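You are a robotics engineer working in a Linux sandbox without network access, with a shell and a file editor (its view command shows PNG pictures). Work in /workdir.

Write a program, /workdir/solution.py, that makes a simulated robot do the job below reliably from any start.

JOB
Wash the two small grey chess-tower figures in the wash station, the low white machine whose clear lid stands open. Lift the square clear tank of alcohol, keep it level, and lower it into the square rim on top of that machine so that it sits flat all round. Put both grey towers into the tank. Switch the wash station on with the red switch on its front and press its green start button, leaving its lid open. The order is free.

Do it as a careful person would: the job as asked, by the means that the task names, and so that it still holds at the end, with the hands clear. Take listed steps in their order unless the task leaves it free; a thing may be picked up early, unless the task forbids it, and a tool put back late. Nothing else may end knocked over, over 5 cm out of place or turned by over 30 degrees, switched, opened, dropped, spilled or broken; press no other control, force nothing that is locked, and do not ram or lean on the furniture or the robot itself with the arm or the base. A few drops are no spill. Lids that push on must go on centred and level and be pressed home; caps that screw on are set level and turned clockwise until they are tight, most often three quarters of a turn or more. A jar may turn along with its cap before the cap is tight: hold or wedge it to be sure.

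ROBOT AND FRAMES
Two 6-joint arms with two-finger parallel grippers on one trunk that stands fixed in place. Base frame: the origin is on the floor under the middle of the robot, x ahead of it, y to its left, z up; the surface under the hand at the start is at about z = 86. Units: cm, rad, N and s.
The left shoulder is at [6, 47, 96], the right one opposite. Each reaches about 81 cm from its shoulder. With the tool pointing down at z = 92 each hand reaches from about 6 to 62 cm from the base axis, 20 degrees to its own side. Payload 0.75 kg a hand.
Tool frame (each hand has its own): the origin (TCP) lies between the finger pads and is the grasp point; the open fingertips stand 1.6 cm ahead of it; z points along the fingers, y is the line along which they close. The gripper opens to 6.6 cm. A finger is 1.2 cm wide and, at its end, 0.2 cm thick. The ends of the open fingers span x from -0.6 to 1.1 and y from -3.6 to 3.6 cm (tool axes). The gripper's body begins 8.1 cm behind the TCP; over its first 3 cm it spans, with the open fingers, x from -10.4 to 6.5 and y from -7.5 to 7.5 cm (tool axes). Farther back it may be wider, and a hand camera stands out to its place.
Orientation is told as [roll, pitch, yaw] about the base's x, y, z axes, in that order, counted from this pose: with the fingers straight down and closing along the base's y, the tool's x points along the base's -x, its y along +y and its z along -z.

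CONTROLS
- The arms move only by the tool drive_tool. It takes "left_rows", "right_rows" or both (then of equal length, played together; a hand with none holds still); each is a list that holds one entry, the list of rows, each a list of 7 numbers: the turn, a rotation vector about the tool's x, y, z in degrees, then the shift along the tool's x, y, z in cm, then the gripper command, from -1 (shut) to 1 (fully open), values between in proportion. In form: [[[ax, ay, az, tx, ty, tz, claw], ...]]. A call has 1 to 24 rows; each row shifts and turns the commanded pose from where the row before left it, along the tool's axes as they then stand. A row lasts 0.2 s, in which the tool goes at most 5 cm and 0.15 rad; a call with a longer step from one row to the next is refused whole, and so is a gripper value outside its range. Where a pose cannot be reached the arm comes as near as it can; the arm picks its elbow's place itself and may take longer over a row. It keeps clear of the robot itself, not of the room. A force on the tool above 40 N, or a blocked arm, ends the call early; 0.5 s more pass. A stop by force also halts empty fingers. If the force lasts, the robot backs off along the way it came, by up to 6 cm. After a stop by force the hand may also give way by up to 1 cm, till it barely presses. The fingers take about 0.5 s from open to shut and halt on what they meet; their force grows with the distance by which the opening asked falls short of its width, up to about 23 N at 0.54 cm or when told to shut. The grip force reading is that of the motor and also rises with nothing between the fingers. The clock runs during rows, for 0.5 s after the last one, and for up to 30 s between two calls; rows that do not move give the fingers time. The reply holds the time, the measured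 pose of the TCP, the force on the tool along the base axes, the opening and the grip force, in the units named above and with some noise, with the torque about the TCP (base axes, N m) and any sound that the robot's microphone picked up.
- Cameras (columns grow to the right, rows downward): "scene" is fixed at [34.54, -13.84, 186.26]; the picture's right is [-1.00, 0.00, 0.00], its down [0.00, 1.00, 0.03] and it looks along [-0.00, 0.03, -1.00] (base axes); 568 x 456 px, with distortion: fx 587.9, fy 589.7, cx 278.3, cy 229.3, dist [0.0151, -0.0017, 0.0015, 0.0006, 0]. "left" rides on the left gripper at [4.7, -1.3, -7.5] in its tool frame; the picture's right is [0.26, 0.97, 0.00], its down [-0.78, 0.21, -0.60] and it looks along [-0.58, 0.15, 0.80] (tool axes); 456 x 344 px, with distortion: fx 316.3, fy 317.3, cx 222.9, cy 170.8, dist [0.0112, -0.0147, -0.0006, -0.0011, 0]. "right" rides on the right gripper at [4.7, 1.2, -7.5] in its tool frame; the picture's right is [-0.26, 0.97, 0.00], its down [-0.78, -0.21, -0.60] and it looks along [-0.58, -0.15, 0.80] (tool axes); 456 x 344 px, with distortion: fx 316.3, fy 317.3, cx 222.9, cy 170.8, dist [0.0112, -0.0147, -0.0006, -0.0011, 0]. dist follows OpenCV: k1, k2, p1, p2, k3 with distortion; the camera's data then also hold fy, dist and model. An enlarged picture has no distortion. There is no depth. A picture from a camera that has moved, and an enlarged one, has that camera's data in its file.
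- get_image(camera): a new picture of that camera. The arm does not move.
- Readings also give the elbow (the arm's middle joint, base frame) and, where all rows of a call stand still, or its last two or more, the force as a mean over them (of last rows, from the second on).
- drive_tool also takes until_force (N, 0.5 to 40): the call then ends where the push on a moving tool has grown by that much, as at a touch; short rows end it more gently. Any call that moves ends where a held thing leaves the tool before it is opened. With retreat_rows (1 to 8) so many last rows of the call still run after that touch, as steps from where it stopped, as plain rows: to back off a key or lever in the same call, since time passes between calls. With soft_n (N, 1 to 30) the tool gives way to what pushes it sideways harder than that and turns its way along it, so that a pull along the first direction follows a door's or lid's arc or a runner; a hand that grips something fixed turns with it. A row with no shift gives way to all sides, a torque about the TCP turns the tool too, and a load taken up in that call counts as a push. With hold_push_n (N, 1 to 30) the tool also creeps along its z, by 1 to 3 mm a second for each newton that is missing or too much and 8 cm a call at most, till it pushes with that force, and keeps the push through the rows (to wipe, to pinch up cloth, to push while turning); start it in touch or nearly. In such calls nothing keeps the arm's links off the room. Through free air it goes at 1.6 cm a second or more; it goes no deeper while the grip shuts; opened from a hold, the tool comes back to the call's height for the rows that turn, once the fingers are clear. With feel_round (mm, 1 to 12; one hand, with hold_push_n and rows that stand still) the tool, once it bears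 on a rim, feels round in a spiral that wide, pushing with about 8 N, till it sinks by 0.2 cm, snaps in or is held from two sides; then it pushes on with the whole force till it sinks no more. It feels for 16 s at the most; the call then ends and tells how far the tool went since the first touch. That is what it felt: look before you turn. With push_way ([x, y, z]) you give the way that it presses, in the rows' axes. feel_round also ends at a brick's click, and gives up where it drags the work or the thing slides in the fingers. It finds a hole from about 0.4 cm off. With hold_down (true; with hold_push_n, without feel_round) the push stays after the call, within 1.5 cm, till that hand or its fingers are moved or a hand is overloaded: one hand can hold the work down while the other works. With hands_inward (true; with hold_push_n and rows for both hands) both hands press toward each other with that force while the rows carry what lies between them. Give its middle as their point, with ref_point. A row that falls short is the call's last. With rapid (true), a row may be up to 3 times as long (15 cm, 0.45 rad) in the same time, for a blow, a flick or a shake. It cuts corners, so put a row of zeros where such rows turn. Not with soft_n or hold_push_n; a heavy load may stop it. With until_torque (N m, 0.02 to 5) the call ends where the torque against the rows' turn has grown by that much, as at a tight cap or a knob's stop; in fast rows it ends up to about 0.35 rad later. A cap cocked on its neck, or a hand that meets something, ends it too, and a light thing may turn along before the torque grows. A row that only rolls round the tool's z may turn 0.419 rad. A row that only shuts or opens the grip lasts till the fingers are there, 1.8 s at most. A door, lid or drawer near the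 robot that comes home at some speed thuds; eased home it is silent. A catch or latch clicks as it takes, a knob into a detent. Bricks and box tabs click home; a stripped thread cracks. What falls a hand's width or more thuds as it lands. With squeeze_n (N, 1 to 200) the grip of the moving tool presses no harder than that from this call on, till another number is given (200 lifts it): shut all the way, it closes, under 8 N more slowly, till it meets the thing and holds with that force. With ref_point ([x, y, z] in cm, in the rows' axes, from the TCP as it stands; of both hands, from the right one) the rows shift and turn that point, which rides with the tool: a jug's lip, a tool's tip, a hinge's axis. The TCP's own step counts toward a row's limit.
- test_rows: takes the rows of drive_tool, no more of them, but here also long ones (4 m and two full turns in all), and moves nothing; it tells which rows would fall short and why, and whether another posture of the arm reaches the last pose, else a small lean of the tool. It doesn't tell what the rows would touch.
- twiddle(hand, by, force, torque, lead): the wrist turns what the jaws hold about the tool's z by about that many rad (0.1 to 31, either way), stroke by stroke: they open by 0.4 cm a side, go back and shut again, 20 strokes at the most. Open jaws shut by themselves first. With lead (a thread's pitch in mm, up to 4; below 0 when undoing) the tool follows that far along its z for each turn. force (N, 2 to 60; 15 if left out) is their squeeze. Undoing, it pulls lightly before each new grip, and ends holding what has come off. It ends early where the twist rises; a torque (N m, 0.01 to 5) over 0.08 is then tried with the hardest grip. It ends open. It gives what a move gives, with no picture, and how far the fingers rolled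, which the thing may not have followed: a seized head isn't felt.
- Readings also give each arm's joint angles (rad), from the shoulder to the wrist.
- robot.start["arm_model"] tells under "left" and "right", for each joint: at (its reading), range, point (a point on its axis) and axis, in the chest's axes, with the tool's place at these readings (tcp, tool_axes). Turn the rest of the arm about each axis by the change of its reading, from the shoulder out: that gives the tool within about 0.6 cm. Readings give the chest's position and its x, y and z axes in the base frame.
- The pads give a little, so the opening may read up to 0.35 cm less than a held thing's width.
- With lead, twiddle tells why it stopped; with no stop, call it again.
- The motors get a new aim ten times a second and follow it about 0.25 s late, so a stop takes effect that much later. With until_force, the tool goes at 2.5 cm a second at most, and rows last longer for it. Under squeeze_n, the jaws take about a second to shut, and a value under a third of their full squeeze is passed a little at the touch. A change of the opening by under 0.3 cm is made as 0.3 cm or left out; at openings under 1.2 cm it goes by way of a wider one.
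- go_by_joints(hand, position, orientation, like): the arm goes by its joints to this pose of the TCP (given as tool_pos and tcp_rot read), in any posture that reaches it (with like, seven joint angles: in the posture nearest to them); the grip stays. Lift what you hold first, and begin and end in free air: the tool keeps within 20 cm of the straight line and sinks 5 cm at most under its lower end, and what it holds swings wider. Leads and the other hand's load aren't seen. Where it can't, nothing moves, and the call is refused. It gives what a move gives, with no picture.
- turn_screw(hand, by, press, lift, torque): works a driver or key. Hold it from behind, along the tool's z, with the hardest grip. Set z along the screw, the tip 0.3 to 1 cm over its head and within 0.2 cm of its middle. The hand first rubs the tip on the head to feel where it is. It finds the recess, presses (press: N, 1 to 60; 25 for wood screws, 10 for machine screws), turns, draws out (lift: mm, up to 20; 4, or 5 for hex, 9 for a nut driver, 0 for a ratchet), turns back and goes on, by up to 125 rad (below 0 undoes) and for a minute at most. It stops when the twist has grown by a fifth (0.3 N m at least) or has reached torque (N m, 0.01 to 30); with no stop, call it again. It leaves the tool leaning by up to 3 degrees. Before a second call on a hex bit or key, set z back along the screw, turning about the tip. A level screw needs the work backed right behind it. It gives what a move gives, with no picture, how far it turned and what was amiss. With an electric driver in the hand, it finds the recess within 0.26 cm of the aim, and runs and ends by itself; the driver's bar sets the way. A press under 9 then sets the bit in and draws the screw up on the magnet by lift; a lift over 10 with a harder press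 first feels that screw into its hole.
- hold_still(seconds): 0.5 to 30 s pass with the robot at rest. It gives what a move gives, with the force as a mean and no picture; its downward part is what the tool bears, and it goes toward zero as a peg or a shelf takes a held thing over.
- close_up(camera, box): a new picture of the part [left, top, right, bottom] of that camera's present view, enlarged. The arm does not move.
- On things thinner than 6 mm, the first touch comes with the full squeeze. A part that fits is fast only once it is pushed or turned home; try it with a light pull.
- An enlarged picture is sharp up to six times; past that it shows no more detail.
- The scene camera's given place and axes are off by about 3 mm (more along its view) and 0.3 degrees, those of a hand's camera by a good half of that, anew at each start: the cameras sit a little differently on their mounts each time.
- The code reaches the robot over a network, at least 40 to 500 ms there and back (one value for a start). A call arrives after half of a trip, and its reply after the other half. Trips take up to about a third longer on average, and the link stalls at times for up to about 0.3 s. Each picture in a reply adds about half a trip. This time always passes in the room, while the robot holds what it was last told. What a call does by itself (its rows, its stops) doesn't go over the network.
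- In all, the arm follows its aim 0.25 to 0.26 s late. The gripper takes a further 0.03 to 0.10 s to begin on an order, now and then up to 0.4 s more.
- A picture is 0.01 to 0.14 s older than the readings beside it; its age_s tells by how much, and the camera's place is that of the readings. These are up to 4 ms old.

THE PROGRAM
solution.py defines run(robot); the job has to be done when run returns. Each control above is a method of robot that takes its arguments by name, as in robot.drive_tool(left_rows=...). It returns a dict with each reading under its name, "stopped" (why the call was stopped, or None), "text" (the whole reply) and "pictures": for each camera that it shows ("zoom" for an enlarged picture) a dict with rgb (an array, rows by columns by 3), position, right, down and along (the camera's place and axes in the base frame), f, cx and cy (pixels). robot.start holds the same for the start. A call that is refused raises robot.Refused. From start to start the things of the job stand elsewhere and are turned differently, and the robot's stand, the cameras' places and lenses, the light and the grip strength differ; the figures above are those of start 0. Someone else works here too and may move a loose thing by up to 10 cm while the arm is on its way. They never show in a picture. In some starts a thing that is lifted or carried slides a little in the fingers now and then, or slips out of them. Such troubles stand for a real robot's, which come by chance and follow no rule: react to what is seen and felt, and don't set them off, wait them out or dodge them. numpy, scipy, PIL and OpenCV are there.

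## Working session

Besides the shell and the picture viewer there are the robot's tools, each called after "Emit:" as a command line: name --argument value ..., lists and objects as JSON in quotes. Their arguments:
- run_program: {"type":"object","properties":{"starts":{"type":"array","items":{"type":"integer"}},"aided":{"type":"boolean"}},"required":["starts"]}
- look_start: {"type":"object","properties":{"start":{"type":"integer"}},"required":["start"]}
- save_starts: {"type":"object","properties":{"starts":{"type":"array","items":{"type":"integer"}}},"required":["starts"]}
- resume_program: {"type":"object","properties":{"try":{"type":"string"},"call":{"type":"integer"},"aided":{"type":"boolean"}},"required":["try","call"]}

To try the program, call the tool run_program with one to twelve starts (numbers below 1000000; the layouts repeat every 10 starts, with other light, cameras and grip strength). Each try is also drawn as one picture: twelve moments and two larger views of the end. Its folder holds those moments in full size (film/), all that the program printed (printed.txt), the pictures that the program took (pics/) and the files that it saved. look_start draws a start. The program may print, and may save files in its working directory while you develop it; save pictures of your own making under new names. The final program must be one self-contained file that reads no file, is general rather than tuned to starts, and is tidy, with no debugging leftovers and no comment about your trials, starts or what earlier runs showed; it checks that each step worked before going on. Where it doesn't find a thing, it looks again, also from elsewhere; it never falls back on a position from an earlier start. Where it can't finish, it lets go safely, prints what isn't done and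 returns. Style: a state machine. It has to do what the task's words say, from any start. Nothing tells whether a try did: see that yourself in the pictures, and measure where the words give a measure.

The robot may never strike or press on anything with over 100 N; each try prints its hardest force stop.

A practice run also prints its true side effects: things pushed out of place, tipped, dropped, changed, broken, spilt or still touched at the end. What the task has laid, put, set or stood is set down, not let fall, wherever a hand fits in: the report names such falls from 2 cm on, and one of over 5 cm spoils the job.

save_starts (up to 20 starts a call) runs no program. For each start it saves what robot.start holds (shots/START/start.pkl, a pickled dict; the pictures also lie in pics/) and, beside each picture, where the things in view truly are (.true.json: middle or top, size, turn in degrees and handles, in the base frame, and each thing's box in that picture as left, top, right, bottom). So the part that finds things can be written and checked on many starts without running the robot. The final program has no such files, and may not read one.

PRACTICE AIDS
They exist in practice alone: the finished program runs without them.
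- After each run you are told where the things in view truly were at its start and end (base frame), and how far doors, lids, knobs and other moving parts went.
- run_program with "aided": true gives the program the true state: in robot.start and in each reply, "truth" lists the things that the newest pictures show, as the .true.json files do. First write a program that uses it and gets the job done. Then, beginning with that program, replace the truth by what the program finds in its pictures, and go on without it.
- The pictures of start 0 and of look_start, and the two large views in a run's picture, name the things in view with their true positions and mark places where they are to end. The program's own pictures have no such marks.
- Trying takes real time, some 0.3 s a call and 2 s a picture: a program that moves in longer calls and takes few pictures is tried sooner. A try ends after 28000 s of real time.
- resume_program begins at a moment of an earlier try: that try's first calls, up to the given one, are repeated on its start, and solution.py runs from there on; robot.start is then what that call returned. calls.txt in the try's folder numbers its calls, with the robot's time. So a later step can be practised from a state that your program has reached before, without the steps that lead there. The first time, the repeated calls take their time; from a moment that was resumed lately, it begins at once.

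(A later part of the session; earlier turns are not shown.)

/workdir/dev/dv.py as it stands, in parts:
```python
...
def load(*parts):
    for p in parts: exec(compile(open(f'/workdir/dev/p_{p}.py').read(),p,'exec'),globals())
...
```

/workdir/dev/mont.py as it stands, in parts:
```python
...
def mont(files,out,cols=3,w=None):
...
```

```bash
cd /workdir/dev; cat p_edge.py p_station.py p_arm.py
```

```text
# ---------------------------------------------------------------- fitting edge models to pictures

class Edges:
    """Points on a model's straight edges, each with its edge's direction and the side that is brighter."""

    def __init__(self):
        self.points, self.along, self.bright, self.line, self.names = [], [], [], [], []

    def add(self, name, a, b, bright, count=24):
        a, b = np.asarray(a, float), np.asarray(b, float)
        self.points += list(np.linspace(a, b, count))
        self.along += [unit(b - a)] * count
        self.bright += [unit(np.asarray(bright, float))] * count
        self.line += [len(self.names)] * count
        self.names.append(name)

    def seen(self, view, pose):
        """Pixels and unit normals (toward the bright side) of the points, for the model at pose."""
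        points = pose(self.points)
        pixels = view.project(points)
        t = unit(view.project(points + 0.05 * np.array(self.along) @ pose.R.T) - pixels + 1e-9)
        normals = np.stack([-t[:, 1], t[:, 0]], -1)
        side = view.project(points + 0.05 * np.array(self.bright) @ pose.R.T) - pixels
        return pixels, normals * np.where((side * normals).sum(1) < 0, -1, 1)[:, None]


def log_image(channel, blur):
    return cv2.GaussianBlur(np.log(channel + 12), (0, 0), blur)


def search_pose(view, channel, edges, pose, spread, pivot, spans, cap=0.35):
    """Coarse fit: a shrinking random search for the pose with the most contrast across the edges."""
    rng = np.random.default_rng(0)
    pixels, normals = edges.seen(view, pose)
    arm = pose(edges.points) - pivot
    to_camera = view.pose.inv()
    mean, cov = np.zeros(6), np.diag(spread ** 2)
    for span in spans:
        image = log_image(channel, span / 2)
        for _ in range(2):
            x = rng.multivariate_normal(mean, cov, 500)
            moved = np.einsum("kij,nj->kni", turn(x[:, 3:]), arm) + pivot + x[:, None, :3]
            pixels = view.pixels(to_camera(moved))
            a, b = pixels + span * normals, pixels - span * normals
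            step = np.clip(view.sample(image, a) - view.sample(image, b), -cap, cap) / cap
            step = np.where(view.sees(a) & view.sees(b), step, 0.3)
            score = step.mean(1) - 0.004 * ((x / spread) ** 2).sum(1)
            best = x[np.argsort(-score)[:30]]
            mean, cov = best.mean(0), 1.5 * np.cov(best.T) + 0.1 * cov
    return pose.nudged(mean, pivot)


def edge_offsets(view, image, edges, pose, reach):
    """For each edge point: how far along its normal the picture's edge lies, and how clear that is."""
    pixels, normals = edges.seen(view, pose)
    steps = np.arange(-reach - 0.5, reach + 0.51, 0.25)
    probes = pixels[:, None] + normals[:, None] * steps[:, None]
    t = np.stack([normals[:, 1], -normals[:, 0]], -1)[:, None]
    profile = np.mean([view.sample(image, probes + k * t) for k in (-3, -1.5, 0, 1.5, 3)], 0)
    slope = profile[:, 4:] - profile[:, :-4]
    steps = steps[2:-2]
    k = np.argmax(slope * (1 - 0.4 * (steps / reach) ** 2), 1)
    rows = np.arange(len(k))
    inner = (k > 0) & (k < len(steps) - 1)
    k = np.clip(k, 1, len(steps) - 2)
    near = np.clip(k[:, None] + np.arange(-4, 5), 0, len(steps) - 1)
    mass = np.maximum(slope[rows[:, None], near] - 0.6 * slope[rows, k][:, None], 0) + 1e-9
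    offset = (mass * steps[near]).sum(1) / mass.sum(1)
    visible = view.sees(probes[:, 0]) & view.sees(probes[:, -1])
    return pixels + normals * offset[:, None], normals, np.where(visible & inner, slope[rows, k], 0), visible


def refine_pose(view, channel, model, pose, spread, pivot, reaches, clear=0.02, prior=None):
    """Fine fit: least squares on the edges found near the model's. Gives the pose and the share of edge found."""
    image = log_image(channel, 0.7)
    prior = pose if prior is None else prior
    for reach in reaches:
        edges = model(pose.inv()(view.pose.p))
        found, normals, strength, visible = edge_offsets(view, image, edges, pose, reach)
        weight = np.clip(strength / clear - 0.3, 0, 1)

        def misses(x):
            return ((view.project(prior.nudged(x, pivot)(edges.points)) - found) * normals).sum(1)

        x = np.r_[pose.p - prior.nudged(np.r_[0, 0, 0, pose.minus(prior)[3:]], pivot).p, pose.minus(prior)[3:]]
        for _ in range(4):
            miss = misses(x)
            slopes = np.stack([(misses(x + 1e-4 * e) - miss) / 1e-4 for e in np.eye(6)], 1)
            w = weight / (1 + (miss / (0.3 * reach)) ** 2) ** 2 / 4
            x = x - np.linalg.solve(slopes.T * w @ slopes + np.diag(spread ** -2.0),
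                                    slopes.T @ (w * miss) + x / spread ** 2)
        pose = prior.nudged(x, pivot)
    miss = misses(x)
    hit = (weight > 0.5) & (np.abs(miss) < 1.0)
    return Fit(pose, edges, hit, visible, miss)


class Fit:
    def __init__(self, pose, edges, hit, visible, miss):
        self.pose, self.edges, self.hit, self.visible, self.miss = pose, edges, hit, visible, miss
        self.share = hit.sum() / max(visible.sum(), 1)
        self.lines = {name: hit[np.array(edges.line) == k].mean() for k, name in enumerate(edges.names)}


# ---------------------------------------------------------------- the wash station
# Its frame: origin in the middle of the seat, x from front to back, z up.

BODY_HALF, BODY_ROUND, BODY_HEIGHT = 10.5, 1.0, 6.0
RIM_OUT, RIM_IN, RIM_HEIGHT = 7.03, 6.68, 1.2
PANEL_TOP = -1.5
SIDES = {"back": X, "left": Y, "front": -X, "right": -Y}


def station_outline(eye):
    """The white body's outline as seen from eye."""
    edges = Edges()
    for name, out in SIDES.items():
        along = np.cross(Z, out) * (BODY_HALF - 1.6)
        if eye @ out < BODY_HALF:
            axis = out * (BODY_HALF - BODY_ROUND) - Z * BODY_ROUND
            u, v = (eye - axis) @ out, (eye - axis) @ Z
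            angle = np.arctan2(v, u) - np.arccos(BODY_ROUND / np.hypot(u, v))
            normal = out * np.cos(angle) + Z * np.sin(angle)
            middle = axis + BODY_ROUND * normal
            edges.add("body " + name, middle - along, middle + along, -normal)
        elif name == "front":
            middle = out * (BODY_HALF + 0.1) + Z * PANEL_TOP
            edges.add("panel", middle - along, middle + along, Z)
    return edges


def station_edges(eye):
    edges = station_outline(eye)
    for name, out in SIDES.items():
        along = np.cross(Z, out) * (RIM_IN - 0.5)
        for kind, half, bright in (("outer ", RIM_OUT, -out), ("inner ", RIM_IN, out)):
            middle = out * half + Z * RIM_HEIGHT
            edges.add(kind + name, middle - along, middle + along, bright)
    return edges


# ---------------------------------------------------------------- the arms

DOWN = np.diag([-1.0, 1.0, -1.0])
JOINTS = [0, 1, 3, 4, 5, 6]
FULL_GAP = 6.6


class Chain:
    """The kinematics of one arm."""

    def __init__(self, start, side):
        model = start["arm_model"][side]
        chest = Pose(start["chest position"], Rotation.from_matrix(np.array(start["chest axes"]).T).as_matrix())
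        self.rest = np.array(model["at"])[JOINTS]
        self.limits = np.array(model["range"])[JOINTS]
        self.points = chest(np.array(model["point"])[JOINTS])
        self.axes = unit(np.array(model["axis"])[JOINTS] @ chest.R.T)
        self.tool = chest @ Pose(model["tcp"], Rotation.from_matrix(np.array(model["tool_axes"]).T).as_matrix())
        self.shoulder = self.points[1]
        self.wrist = self.tool.inv()(self.points[4])
        self.length = np.linalg.norm(self.points[2] - self.points[1]) + np.linalg.norm(self.points[4] - self.points[2])

    def forward(self, q):
        """The tool's pose, the joints' places and the Jacobian."""
        frame, points, axes = Pose(), [], []
        for point, axis, W in zip(self.points, self.axes, turn(self.axes * (q - self.rest)[:, None])):
            points.append(frame(point))
            axes.append(frame.R @ axis)
            frame = frame @ Pose(point - W @ point, W)
        tool, points, axes = frame @ self.tool, np.array(points), np.array(axes)
        return tool, points, np.vstack([np.cross(axes, tool.p - points).T, axes.T])

    def slack(self, pose):
        """How far the arm is from being stretched straight at this pose."""
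        return self.length - np.linalg.norm(pose(self.wrist) - self.shoulder)

    def solve(self, pose, near, margin=0.0):
        """Joint angles for the pose in the posture of near, or None."""
        if self.slack(pose) < 0.1:
            return None
        q = np.array(near, float)
        for _ in range(40):
            tool, _, jacobian = self.forward(q)
            step = np.linalg.solve(jacobian, pose.minus(tool))
            q += step * min(1, 0.35 / max(np.abs(step).max(), 1e-9))
            q[2] = max(q[2], 0.3)
            if np.abs(step).max() < 1e-4:
                inside = (q > self.limits[:, 0] + margin) & (q < self.limits[:, 1] - margin)
                return q if inside.all() else None
        return None


def between(a, b, step, degrees):
    """Evenly spaced poses after a up to b."""
    d = b.minus(a)
    n = int(max(1, np.ceil(np.linalg.norm(d[:3]) / step), np.ceil(np.degrees(np.linalg.norm(d[3:])) / degrees)))
    return [a.nudged(d * k / n) for k in range(1, n + 1)]
```

```bash
cd /workdir/dev; cat x_arm.py e5.py dv.py mont.py
```

```text
import pickle
np.set_printoptions(precision=2,suppress=True,linewidth=200)
LOG=[];MOV=[]
def dump(robot): pickle.dump(dict(LOG=LOG,MOV=MOV,start=robot.start),open('log.pkl','wb'))
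def openmask(v,side):
    for poly in ([(0,165),(122,114),(145,145),(100,344),(0,344)],[(318,64),(456,70),(456,344),(450,344),(318,106)]):
        P=np.array(poly)
        if side=='left':P=np.stack([446-P[:,0],P[:,1]],1);P[P[:,0]==446,0]=456
        cv2.fillPoly(v.free,[np.int32(P)],0)
class Arm:
    def __init__(s,robot,side):
        s.robot=robot;s.side=side;s.chain=Chain(robot.start,side);s.take(robot.start);s.aim=s.tool;s.grip=1.;s.err=np.zeros(6)
    def take(s,r):
        s.r=r;s.tool=Pose(r[s.side+'_tool_pos'],Rotation.from_euler('xyz',r[s.side+'_tcp_rot']).as_matrix()@DOWN)
        s.F=np.array(r[s.side+'_contact_force']);s.T=np.array(r[s.side+'_ft_torque']);s.gap=r[s.side+'_finger_gap'];s.q=np.array(r[s.side+'_joint angles'])[JOINTS]
    def show(s,tag):
        e=s.tool.minus(s.aim)
        ex=[l for l in s.r['text'].split('\n') if not l.startswith(('t:','left_','right_','chest','right joints','left joints'))]
        print(tag,'t',s.r['t'],'at',s.tool.p,'err',e[:3],np.degrees(e[3:]),'F',s.F,'T',s.T,'gap',s.gap,s.r[s.side+'_grip_force'],s.r['stopped'],ex)
    def drive(s,poses,grip=None,tag='',**kw):
        if grip is not None:s.grip=grip
        for i in range(0,len(poses),24):
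            rows=[]
            for P in poses[i:i+24]:
                d=s.aim.inv()@P;rows.append([float(v) for v in [*np.degrees(rotvec_of(d.R)),*d.p,s.grip]]);s.aim=P
            r=s.robot.drive_tool(**{s.side+'_rows':[rows]},**kw);s.take(r)
            MOV.append(dict(tag=tag,side=s.side,aim=(s.aim.p,s.aim.R),r={k:v for k,v in r.items() if k not in('pictures','truth')}))
            if r['stopped'] or 'out of reach' in r['text']:
                s.show('STOP '+tag);s.aim=s.tool;return r
        if tag:s.show(tag)
        return r
    def go(s,P=None,grip=None,step=3,deg=6,tail=0,**kw):
        P=s.aim if P is None else P
        return s.drive(between(s.aim,P,step,deg)+[P]*tail,grip,**kw)
    def fix(s,P,n=2,tag='',**kw):
        for k in range(n):
            s.go(s.aim.nudged(P.minus(s.tool)),step=.5,deg=1,tail=1,**kw)
        if tag:e=s.tool.minus(P);print(tag,'left over',e[:3],np.degrees(e[3:]))
    def reading(s,P): return P.nudged(-s.err)
    def pic(s,tag='',cam=None,box=None):
        r=s.robot.get_image(camera=cam or s.side) if box is None else s.robot.close_up(camera=cam or s.side,box=[int(v) for v in box])
        LOG.append(dict(tag=tag,side=s.side,cam=cam or s.side,last={k:v for k,v in s.r.items() if k not in('pictures','truth')},r=r))
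        s.truth={t['name']:t for t in r.get('truth',[])}
        return View(list(r['pictures'].values())[0])
    def calib(s,S):
        v=s.pic('calib');openmask(v,s.side);sp=np.r_[[.6]*3,np.radians([3]*3)]
        P=search_pose(v,v.rgb[...,2],station_outline(S.inv()(v.pose.p)),S,sp,s.tool.p,[20,12,7,4,2.5])
        f=refine_pose(v,v.rgb[...,1:].mean(2),station_edges,P,sp*2,s.tool.p,[6,4,3,2,2],prior=S)
        s.err=(S@f.pose.inv()@s.tool).minus(s.tool);print('calib',s.side,'%.2f'%f.share,s.err[:3],np.degrees(s.err[3:]))
def box_of(v,P,m=10):
    u=v.project(P);return [*np.maximum(u.min(0)-m,0),*np.minimum(u.max(0)+m,v.size)]
def cube(c,h,z0,z1): return np.array([[c[0]+a*h,c[1]+b*h,z] for a in(-1,1) for b in(-1,1) for z in(z0,z1)])
def look_pose(arm,eye,target,pixel):
    v=View(arm.robot.start['pictures'][arm.side]);T0=Pose(arm.robot.start[arm.side+'_tool_pos'],Rotation.from_euler('xyz',arm.robot.start[arm.side+'_tcp_rot']).as_matrix()@DOWN)
    d=T0.R.T@v.rays(np.array(pixel,float));e=T0.inv()(v.pose.p);w=unit(np.array(target)-eye)
    R=Rotation.align_vectors([w,unit(np.cross(Z,w))],[d,Y],weights=[np.inf,1])[0].as_matrix()
    return Pose(eye-R@e,R)
def run(robot):
    a=Arm(robot,'right');b=Arm(robot,'left');rng=np.random.default_rng(int(abs(a.tool.p[0])*100))
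    T={t['name']:t for t in robot.start['truth']}
    c=np.array(T['wash station']['centre']);c[2]=0;S=Pose(c+[0,0,92]);t=np.array(T['wash tank']['centre']);t[2]=0
    sv=View(robot.start['pictures']['scene'])
    a.go(Pose([25,-35,115],DOWN))
    a.pic('empty','scene');a.pic('tank','scene',box_of(sv,cube(t,8.5,86,96),0));sb=box_of(sv,cube(c,10.5,92,103),0);a.pic('seat','scene',sb)
    O=look_pose(b,c+[-25,24,112],c+[0,0,96],(200,210));print(O.p,O.R[:,2],b.chain.slack(O))
    b.go(Pose([26,25,116],DOWN));b.go(O);v=b.pic('empty');b.calib(S)
    v.pose=b.tool.nudged(b.err)@b.tool.inv()@v.pose
    lb=box_of(v,cube(c,8.5,92,104),0);b.pic('empty',box=lb)
    def look(tag):
        b.pic(tag,box=lb);a.pic(tag);a.pic(tag,'scene',sb);k=a.truth.get('wash tank');print('  ',tag,k and [k[x] for x in k if x not in('name','size','box')]);return k
    Rg=about(X,10)@about(Z,90)@DOWN
    a.go(Pose(t+[-8,3,108],Rg));a.go(Pose(t+[-6.5,8,105],Rg));a.calib(S)
    a.go(Pose(t+[-3,-2,108],Rg));a.pic('above')
    G=Pose(t+[-6.2,0,92.5],Rg);G0=a.reading(G)
    a.go(G0.shifted([0,0,8]));a.fix(G0.shifted([0,0,8]),1);a.pic('hover');a.pic('hover','scene',box_of(sv,cube(t,8.5,86,96),0))
    a.go(a.aim.shifted([0,0,-8]),step=1,grip=-.2);a.fix(G0)
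    a.go(grip=-1,tail=3,tag='shut');a.pic('shut');a.pic('shut','scene');k=a.truth['wash tank'];print(k['centre'])
    K0=Pose(np.array(k['centre'])-[0,0,5],about(Z,k['yaw']%360-180));R1=a.tool
    hold=R1.inv()@K0.nudged(np.r_[0,0,0,0,np.radians(6.5),0],R1.p)
    a.go(a.aim.nudged(np.r_[0,0,4.5,0,np.radians(-10.5),0]),step=.3,deg=1);a.pic('lift')
    a.go(a.aim.shifted([0,0,6.5]),step=.7);a.pic('lift')
    a.go(a.aim.shifted(c-t),step=1,tag='over');k=look('over')
    def retruth(k):
        K=a.tool@hold;K=Pose(K.p,about(Z,(k['yaw']%360-180)-K.yaw)@K.R);K=Pose(np.array(k['centre'])-5*K.R[:,2],K.R);return a.tool.inv()@K
    hold=retruth(k)
    def put(x,y,z,rx,ry,rz,tag,n=2):
        K=S.nudged(np.r_[x,y,z,np.radians([rx,ry,rz])]);a.fix(K@hold.inv(),n,tag=tag);return look(tag)
    for i in range(2):
        hold=retruth(put(*rng.uniform(-.8,.8,2),rng.uniform(2,2.6),*rng.uniform(-2.5,2.5,3),'rand'))
    hold=retruth(put(-.3,-.3,2.1,-2.5,2.5,0,'ready'))
    a.go(a.aim.shifted([0,0,-1.]),step=.2,tail=1,tag='dip');look('dip')
    a.go(a.aim.shifted([0,0,-1.]),step=.2,tail=1,tag='dip');look('dip')
    a.go(a.aim.shifted([.8,.8,0]),step=.15,tail=1,tag='push');look('push')
    A=a.aim;E=(S@R1.inv().__matmul__(K0).inv()).shifted([.3,.3,0]);E=Pose([A.p[0],A.p[1],E.p[2]],E.R)
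    a.go(E,step=.25,deg=1,tail=1,tag='down');look('down')
    a.go(grip=-.2,tail=2,tag='open');look('open')
    a.go(a.aim.nudged(np.r_[0,0,7,np.radians(10),0,0]),step=1);look('up')
    a.go(a.aim.shifted([-12,-12,2]),grip=1);look('clear');b.pic('clear')
    dump(robot)
import sys,pickle,json,glob,time
sys.path.insert(0,'/workdir/dev')
from mont import mont
def load(*parts):
    for p in parts: exec(compile(open(f'/workdir/dev/p_{p}.py').read(),p,'exec'),globals())
load('head','geom','edge','station','arm')
np.set_printoptions(precision=2,suppress=True,linewidth=200)
R0=np.diag([-1.,1.,-1.])
def tool_of(r,side): return Pose(r[side+'_tool_pos'],Rotation.from_euler('xyz',r[side+'_tcp_rot']).as_matrix()@R0)
def show(view,fits,s=1.5,txt=''):
    im=cv2.resize(np.uint8(view.rgb[:,:,::-1]*np.where(view.free,1,.6)[...,None]),None,fx=s,fy=s,interpolation=cv2.INTER_CUBIC)
    for f in fits:
        px=view.project(f.pose(f.edges.points))
        for u,h,v in zip(px,f.hit,f.visible):
            if v:cv2.circle(im,tuple(np.int32(((u+.5)*s-.5)*16)),16,(0,200,0) if h else (0,0,255),-1,cv2.LINE_AA,4)
    cv2.putText(im,txt,(3,im.shape[0]-6),0,.5,(0,255,255),1)
    return im
def openmask(v,side):
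    for poly in ([(0,165),(122,114),(145,145),(100,344),(0,344)],[(318,64),(456,70),(456,344),(450,344),(318,106)]):
        P=np.array(poly)
        if side=='left':P=np.stack([446-P[:,0],P[:,1]],1);P[P[:,0]==446,0]=456
        cv2.fillPoly(v.free,[np.int32(P)],0)
import sys,cv2,numpy as np
def mont(files,out,cols=3,w=None):
    ims=[cv2.imread(f) if isinstance(f,str) else f for f in files]
    if w: ims=[cv2.resize(i,(w,int(i.shape[0]*w/i.shape[1])),interpolation=cv2.INTER_AREA if w<i.shape[1] else cv2.INTER_CUBIC) for i in ims]
    H=max(i.shape[0] for i in ims);W=max(i.shape[1] for i in ims)
    rows=(len(ims)+cols-1)//cols
    m=np.zeros((rows*H,cols*W,3),np.uint8)
    for k,i in enumerate(ims):
        i=i.copy()
        if isinstance(files[k],str): cv2.putText(i,files[k].split('/')[-1][:-4],(3,14),0,0.45,(0,255,255),1)
        m[k//cols*H:k//cols*H+i.shape[0],k%cols*W:k%cols*W+i.shape[1]]=i
    cv2.imwrite(out,m)
if __name__=='__main__':
    mont(sys.argv[3:],'/workdir/dev/m.png',int(sys.argv[1]),int(sys.argv[2]) or None)
```

View /workdir/start0/pics/000_scene.png

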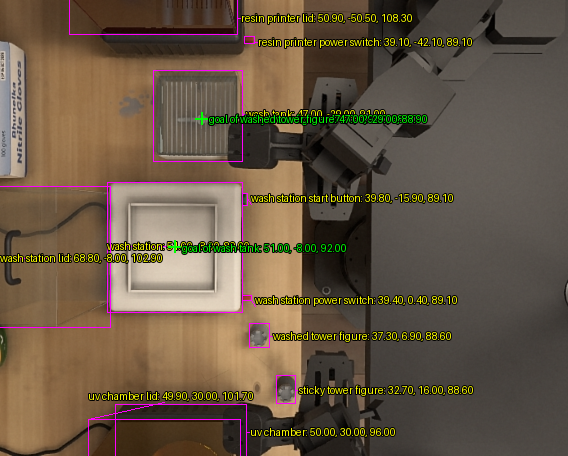

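```bash
cd /workdir; ls runs/007_start4 runs/007_start4/pics | head -80; cat shots/0/pics/*scene*.true.json | head -c 3000
```

```text
runs/007_start4:
calls.txt
film
film.png
log.pkl
pics
printed.txt
solution.py

runs/007_start4/pics:
000_left.json
000_left.png
000_right.json
000_right.png
000_scene.json
000_scene.png
002_scene.json
002_scene.png
003_zoom.json
003_zoom.png
004_zoom.json
004_zoom.png
008_left.json
008_left.png
009_left.json
009_left.png
010_zoom.json
010_zoom.png
014_right.json
014_right.png
016_right.json
016_right.png
020_right.json
020_right.png
021_zoom.json
021_zoom.png
027_right.json
027_right.png
028_scene.json
028_scene.png
030_right.json
030_right.png
033_right.json
033_right.png
036_zoom.json
036_zoom.png
037_right.json
037_right.png
038_zoom.json
038_zoom.png
041_zoom.json
041_zoom.png
042_right.json
042_right.png
043_zoom.json
043_zoom.png
047_zoom.json
047_zoom.png
048_right.json
048_right.png
049_zoom.json
049_zoom.png
052_zoom.json
052_zoom.png
053_right.json
053_right.png
055_zoom.json
055_zoom.png
057_zoom.json
057_zoom.png
058_right.json
058_right.png
059_zoom.json
059_zoom.png
062_zoom.json
062_zoom.png
063_right.json
063_right.png
064_zoom.json
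064_zoom.png
{"time_s": 0.0, "things": [{"name": "wash tank", "centre": [47.0, -29.0, 91.0], "size": [13.0, 13.0, 10.0], "yaw": 180.0, "tilt": 0, "foot_top_z": [86.0, 96.0], "box": [153, 70, 242, 161]}, {"name": "wash station tank seat", "top": [51.0, -8.0, 92.0], "size": [1.2, 1.2], "yaw": -90.0}, {"name": "sticky tower figure", "centre": [32.7, 16.0, 88.6], "size": [3.4, 3.2, 5.3], "yaw": 27.0, "tilt": 0, "foot_top_z": [86.0, 91.3], "box": [276, 375, 295, 403]}, {"name": "washed tower figure", "centre": [37.3, 6.9, 88.6], "size": [3.4, 3.2, 5.3], "yaw": -24.0, "tilt": 0, "foot_top_z": [86.0, 91.3], "box": [249, 323, 269, 347]}, {"name": "wash station power switch", "centre": [39.4, 0.4, 89.1], "handles": [[39.2, 0.4, 89.1]], "moves": "slides", "axis": [0.0, -1.0, 0.0], "now": 0.0, "shut_open": [0.0, 1.4], "box": [242, 295, 251, 300]}, {"name": "wash station start button", "centre": [39.8, -15.9, 89.1], "handles": [[39.5, -15.9, 89.1]], "moves": "slides", "axis": [1.0, 0.0, 0.0], "now": -0.0, "shut_open": [0.0, 0.3], "box": [242, 193, 247, 205]}, {"name": "uv chamber start button", "centre": [39.1, 21.6, 89.1], "handles": [[38.8, 21.6, 89.1]], "moves": "slides", "axis": [1.0, 0.0, 0.0], "now": -0.0, "shut_open": [0.0, 0.3]}, {"name": "uv chamber lid", "centre": [49.9, 30.0, 101.7], "handles": [[37.6, 30.0, 97.0]], "moves": "turns", "axis": [0.0, 1.0, 0.0], "pivot": [60.0, 30.0, 92.4], "now": -0.0, "shut_open": [0.0, 92.0], "box": [88, 419, 240, 463]}, {"name": "resin printer power switch", "centre": [39.1, -42.1, 89.1], "handles": [[38.9, -42.1, 89.1]], "moves": "slides", "axis": [0.0, -1.0, 0.0], "now": 0.0, "shut_open": [0.0, 1.4], "box": [244, 36, 254, 43]}, {"name": "wash station", "centre": [51.0, -8.0, 89.6], "size": [21.0, 21.5, 7.2], "yaw": -90.0, "tilt": 0, "foot_top_z":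 [86.0, 93.2], "box": [107, 182, 242, 312]}, {"name": "resin printer lid", "centre": [50.9, -50.5, 108.3], "handles": [[38.1, -50.5, 100.0]], "moves": "turns", "axis": [0.0, 1.0, 0.0], "pivot": [61.5, -50.5, 95.4], "now": -0.0, "shut_open": [0.0, 92.0], "box": [69, -3, 237, 34]}, {"name": "uv chamber", "centre": [50.0, 30.0, 96.0], "size": [22.0, 21.0, 20.0], "yaw": -90.0, "tilt": 0, "foot_top_z": [86.0, 106.0], "box": [115, 404, 246, 463]}, {"name": "uv chamber power switch", "centre": [38.7, 38.9, 89.1], "handles": [[38.4, 38.9, 89.1]], "moves": "slides", "axis": [0.0, -1.0, 0.0], "now": 0.0, "shut_open": [0.0, 1.4]}, {"name": "wash station lid", "centre": [68.8, -8.0, 102.9], "handles": [[66.9, -8.0, 115.6]], "moves": "turns", "axis": [0.0, 1.0, 0.0], "pivot": [61.5, -8.0, 92.4], "now": 92.0, "shut_open": [0.0, 92.0], "box": [-13, 186, 110, 327]}]}
```

```bash
cd /workdir/runs/007_start4/pics; python ../../../dev/mont.py 3 600 003_zoom.png 009_left.png 010_zoom.png 016_right.png 020_right.png 027_right.png 033_right.png 036_zoom.png 037_right.png
```

```text
(no output)
```

View /workdir/dev/m.png

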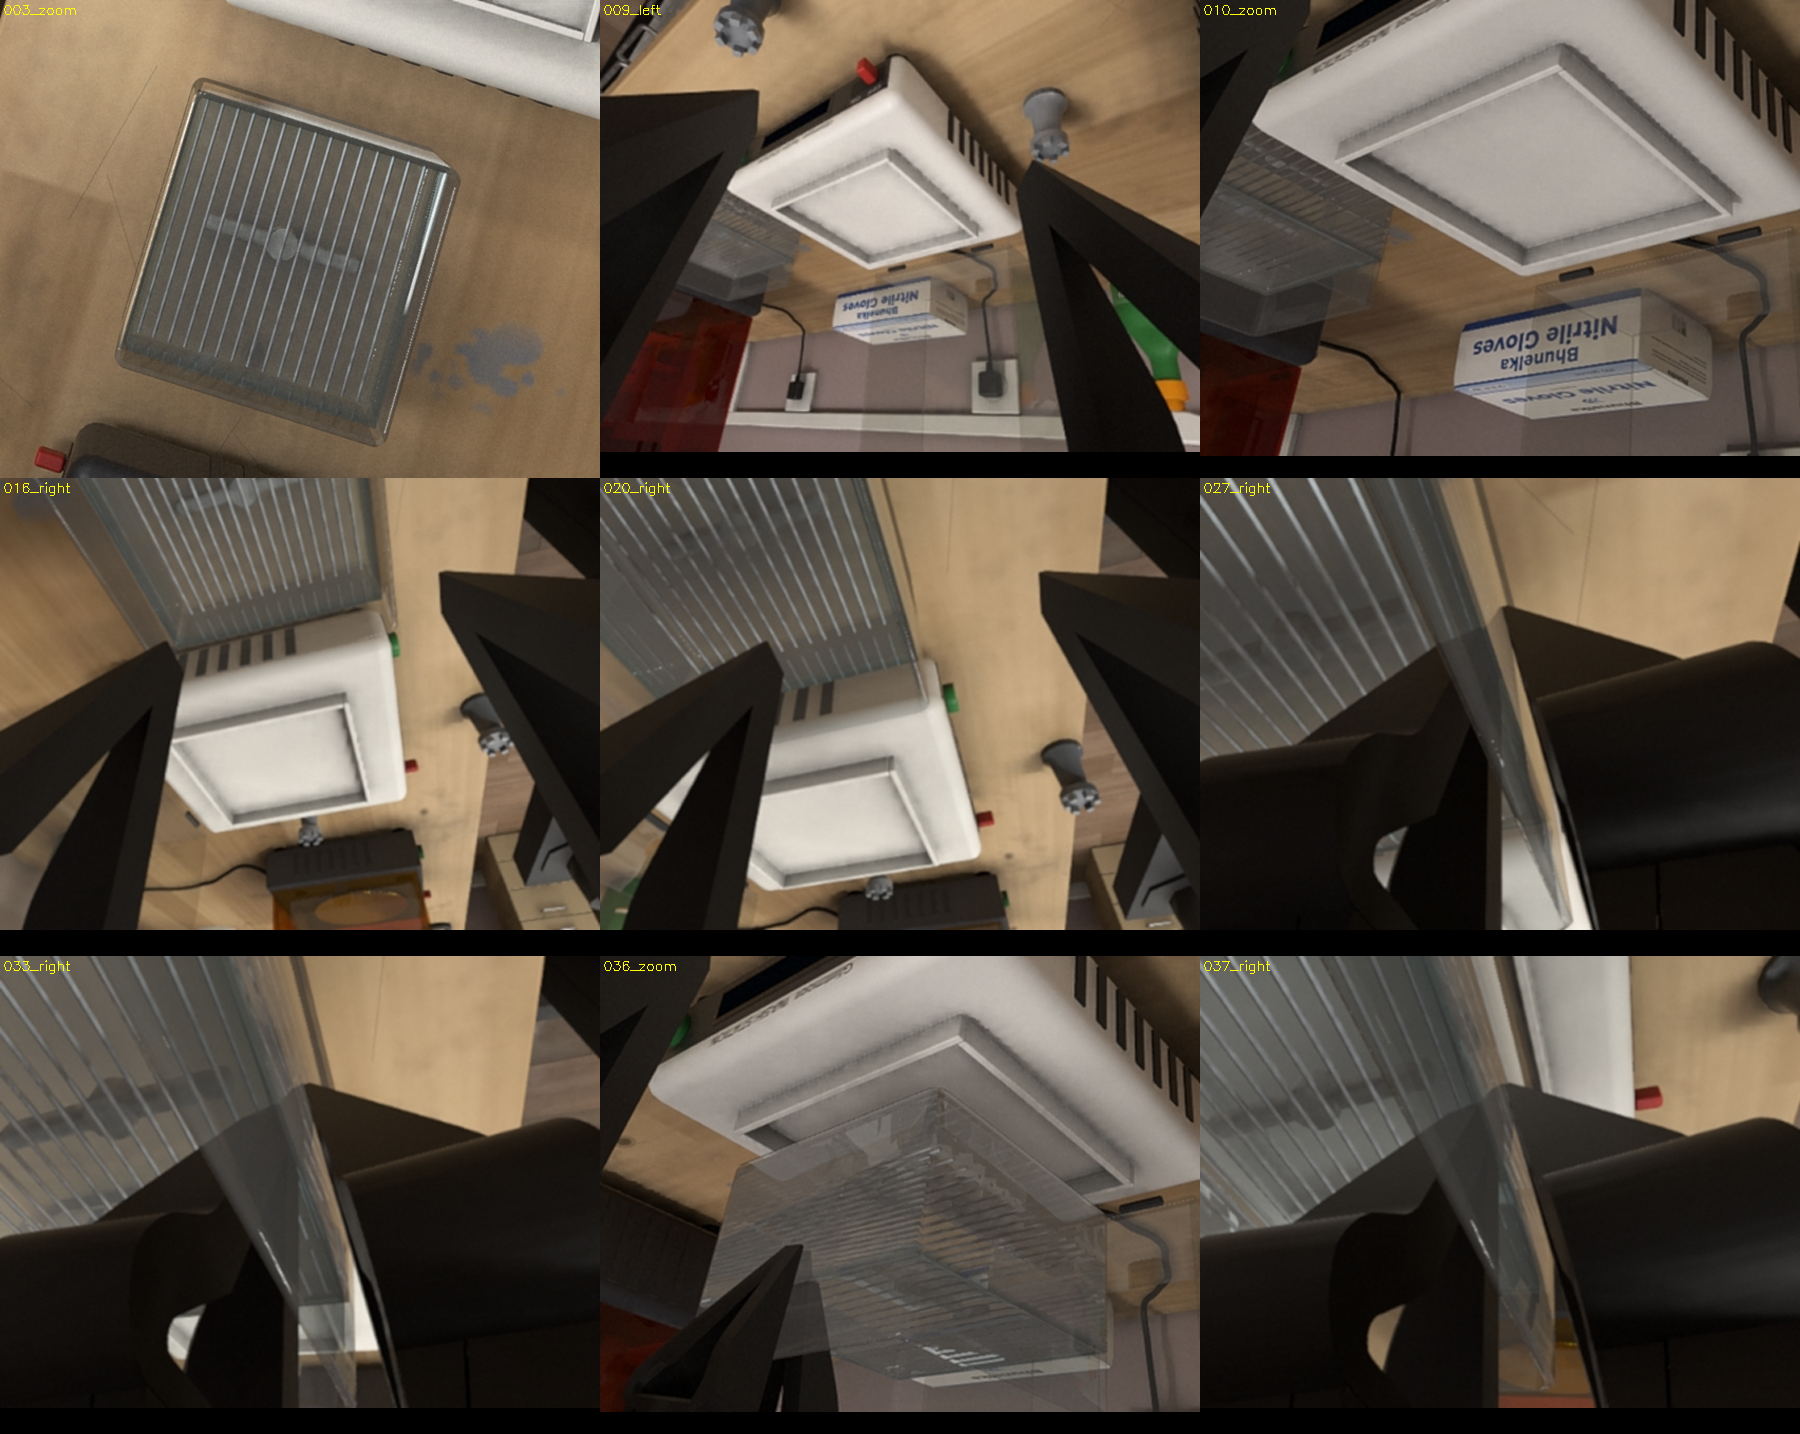

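```bash
cd /workdir/runs/007_start4/; python - <<'E'
import sys;sys.path.insert(0,'/workdir/dev')
from dv import *
L=pickle.load(open('log.pkl','rb'))['LOG']
for i,l in enumerate(L):print(i,l['tag'],l['side'],l['cam'],end=' | ')
ims=[np.uint8(list(l['r']['pictures'].values())[0]['rgb'][:,:,::-1]) for l in L]
sel=[i for i,l in enumerate(L) if l['tag'] in('ready','down','clear') and l['cam'] in('left','scene')]
print(sel,[ims[i].shape for i in sel])
mont([ims[i] for i in sel[:6]],'/workdir/dev/m.png',2,800)
E
```

```text
0 empty right scene | 1 tank right scene | 2 seat right scene | 3 empty left left | 4 calib left left | 5 empty left left | 6 calib right right | 7 above right right | 8 hover right right | 9 hover right scene | 10 shut right right | 11 shut right scene | 12 lift right right | 13 lift right right | 14 over left left | 15 over right right | 16 over right scene | 17 rand left left | 18 rand right right | 19 rand right scene | 20 rand left left | 21 rand right right | 22 rand right scene | 23 ready left left | 24 ready right right | 25 ready right scene | 26 dip left left | 27 dip right right | 28 dip right scene | 29 dip left left | 30 dip right right | 31 dip right scene | 32 push left left | 33 push right right | 34 push right scene | 35 down left left | 36 down right right | 37 down right scene | 38 open left left | 39 open right right | 40 open right scene | 41 up left left | 42 up right right | 43 up right scene | 44 clear left left | 45 clear right right | 46 clear right scene | 47 clear left left | [23, 25, 35, 37, 44, 46, 47] [(347, 456, 3), (453, 568, 3), (347, 456, 3), (453, 568, 3), (347, 456, 3), (453, 568, 3), (344, 456, 3)]
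```

View /workdir/dev/m.png

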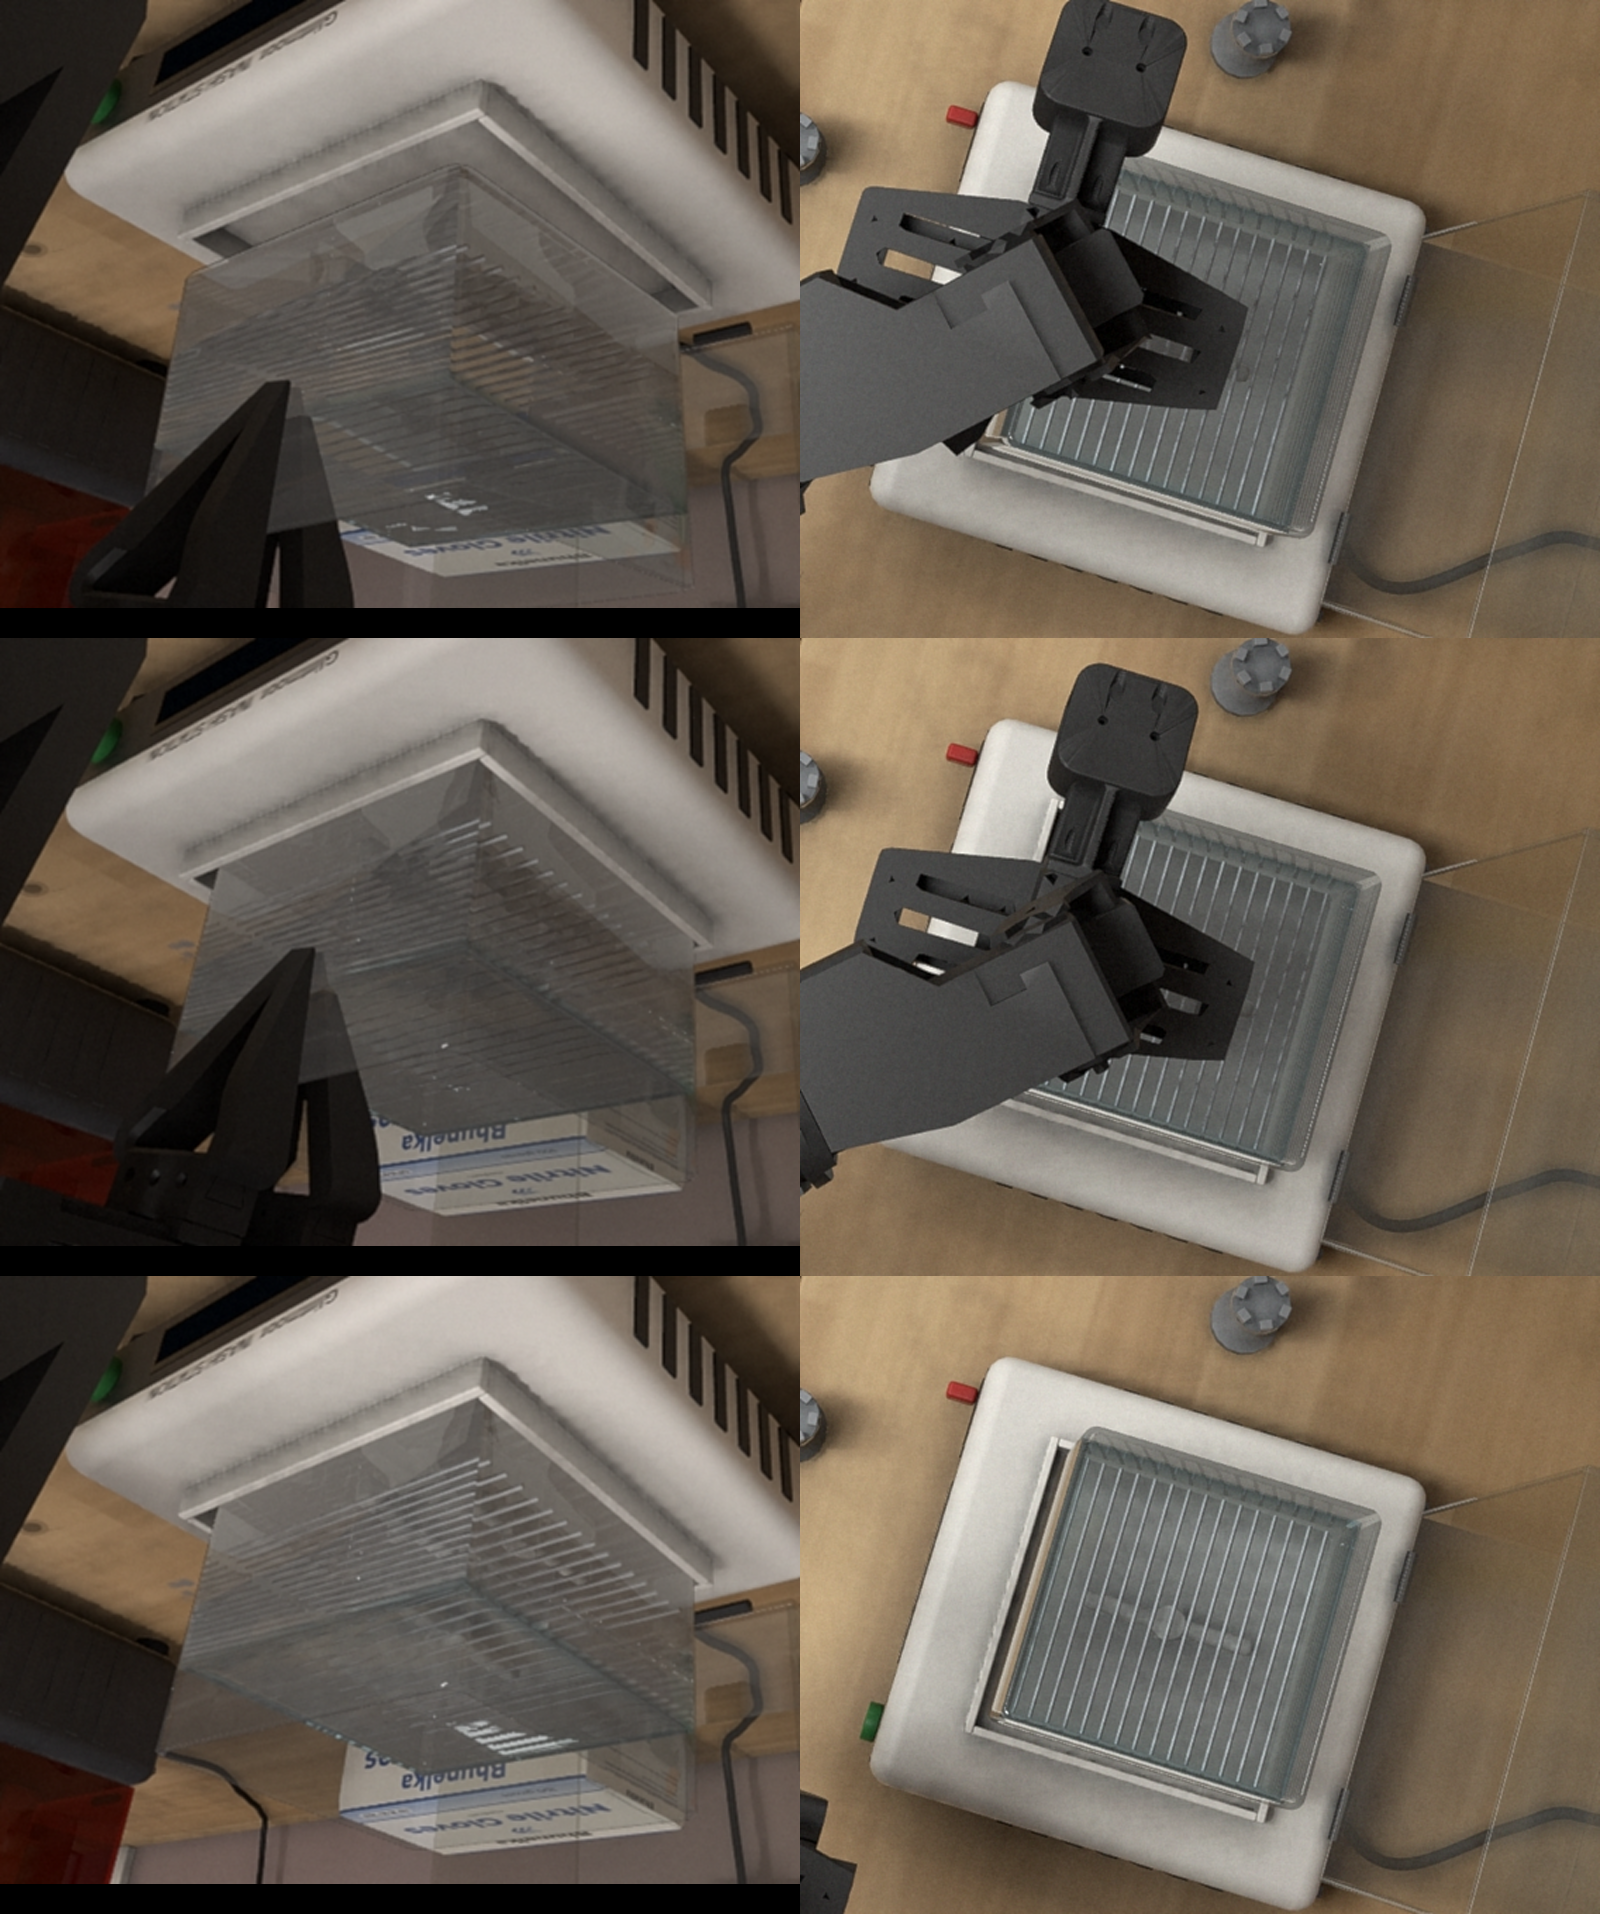

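```bash
cd /workdir; python dev/mont.py 5 400 $(for i in $(seq 0 19); do ls shots/$i/pics/*scene.png; done)
```

```text
(no output)
```

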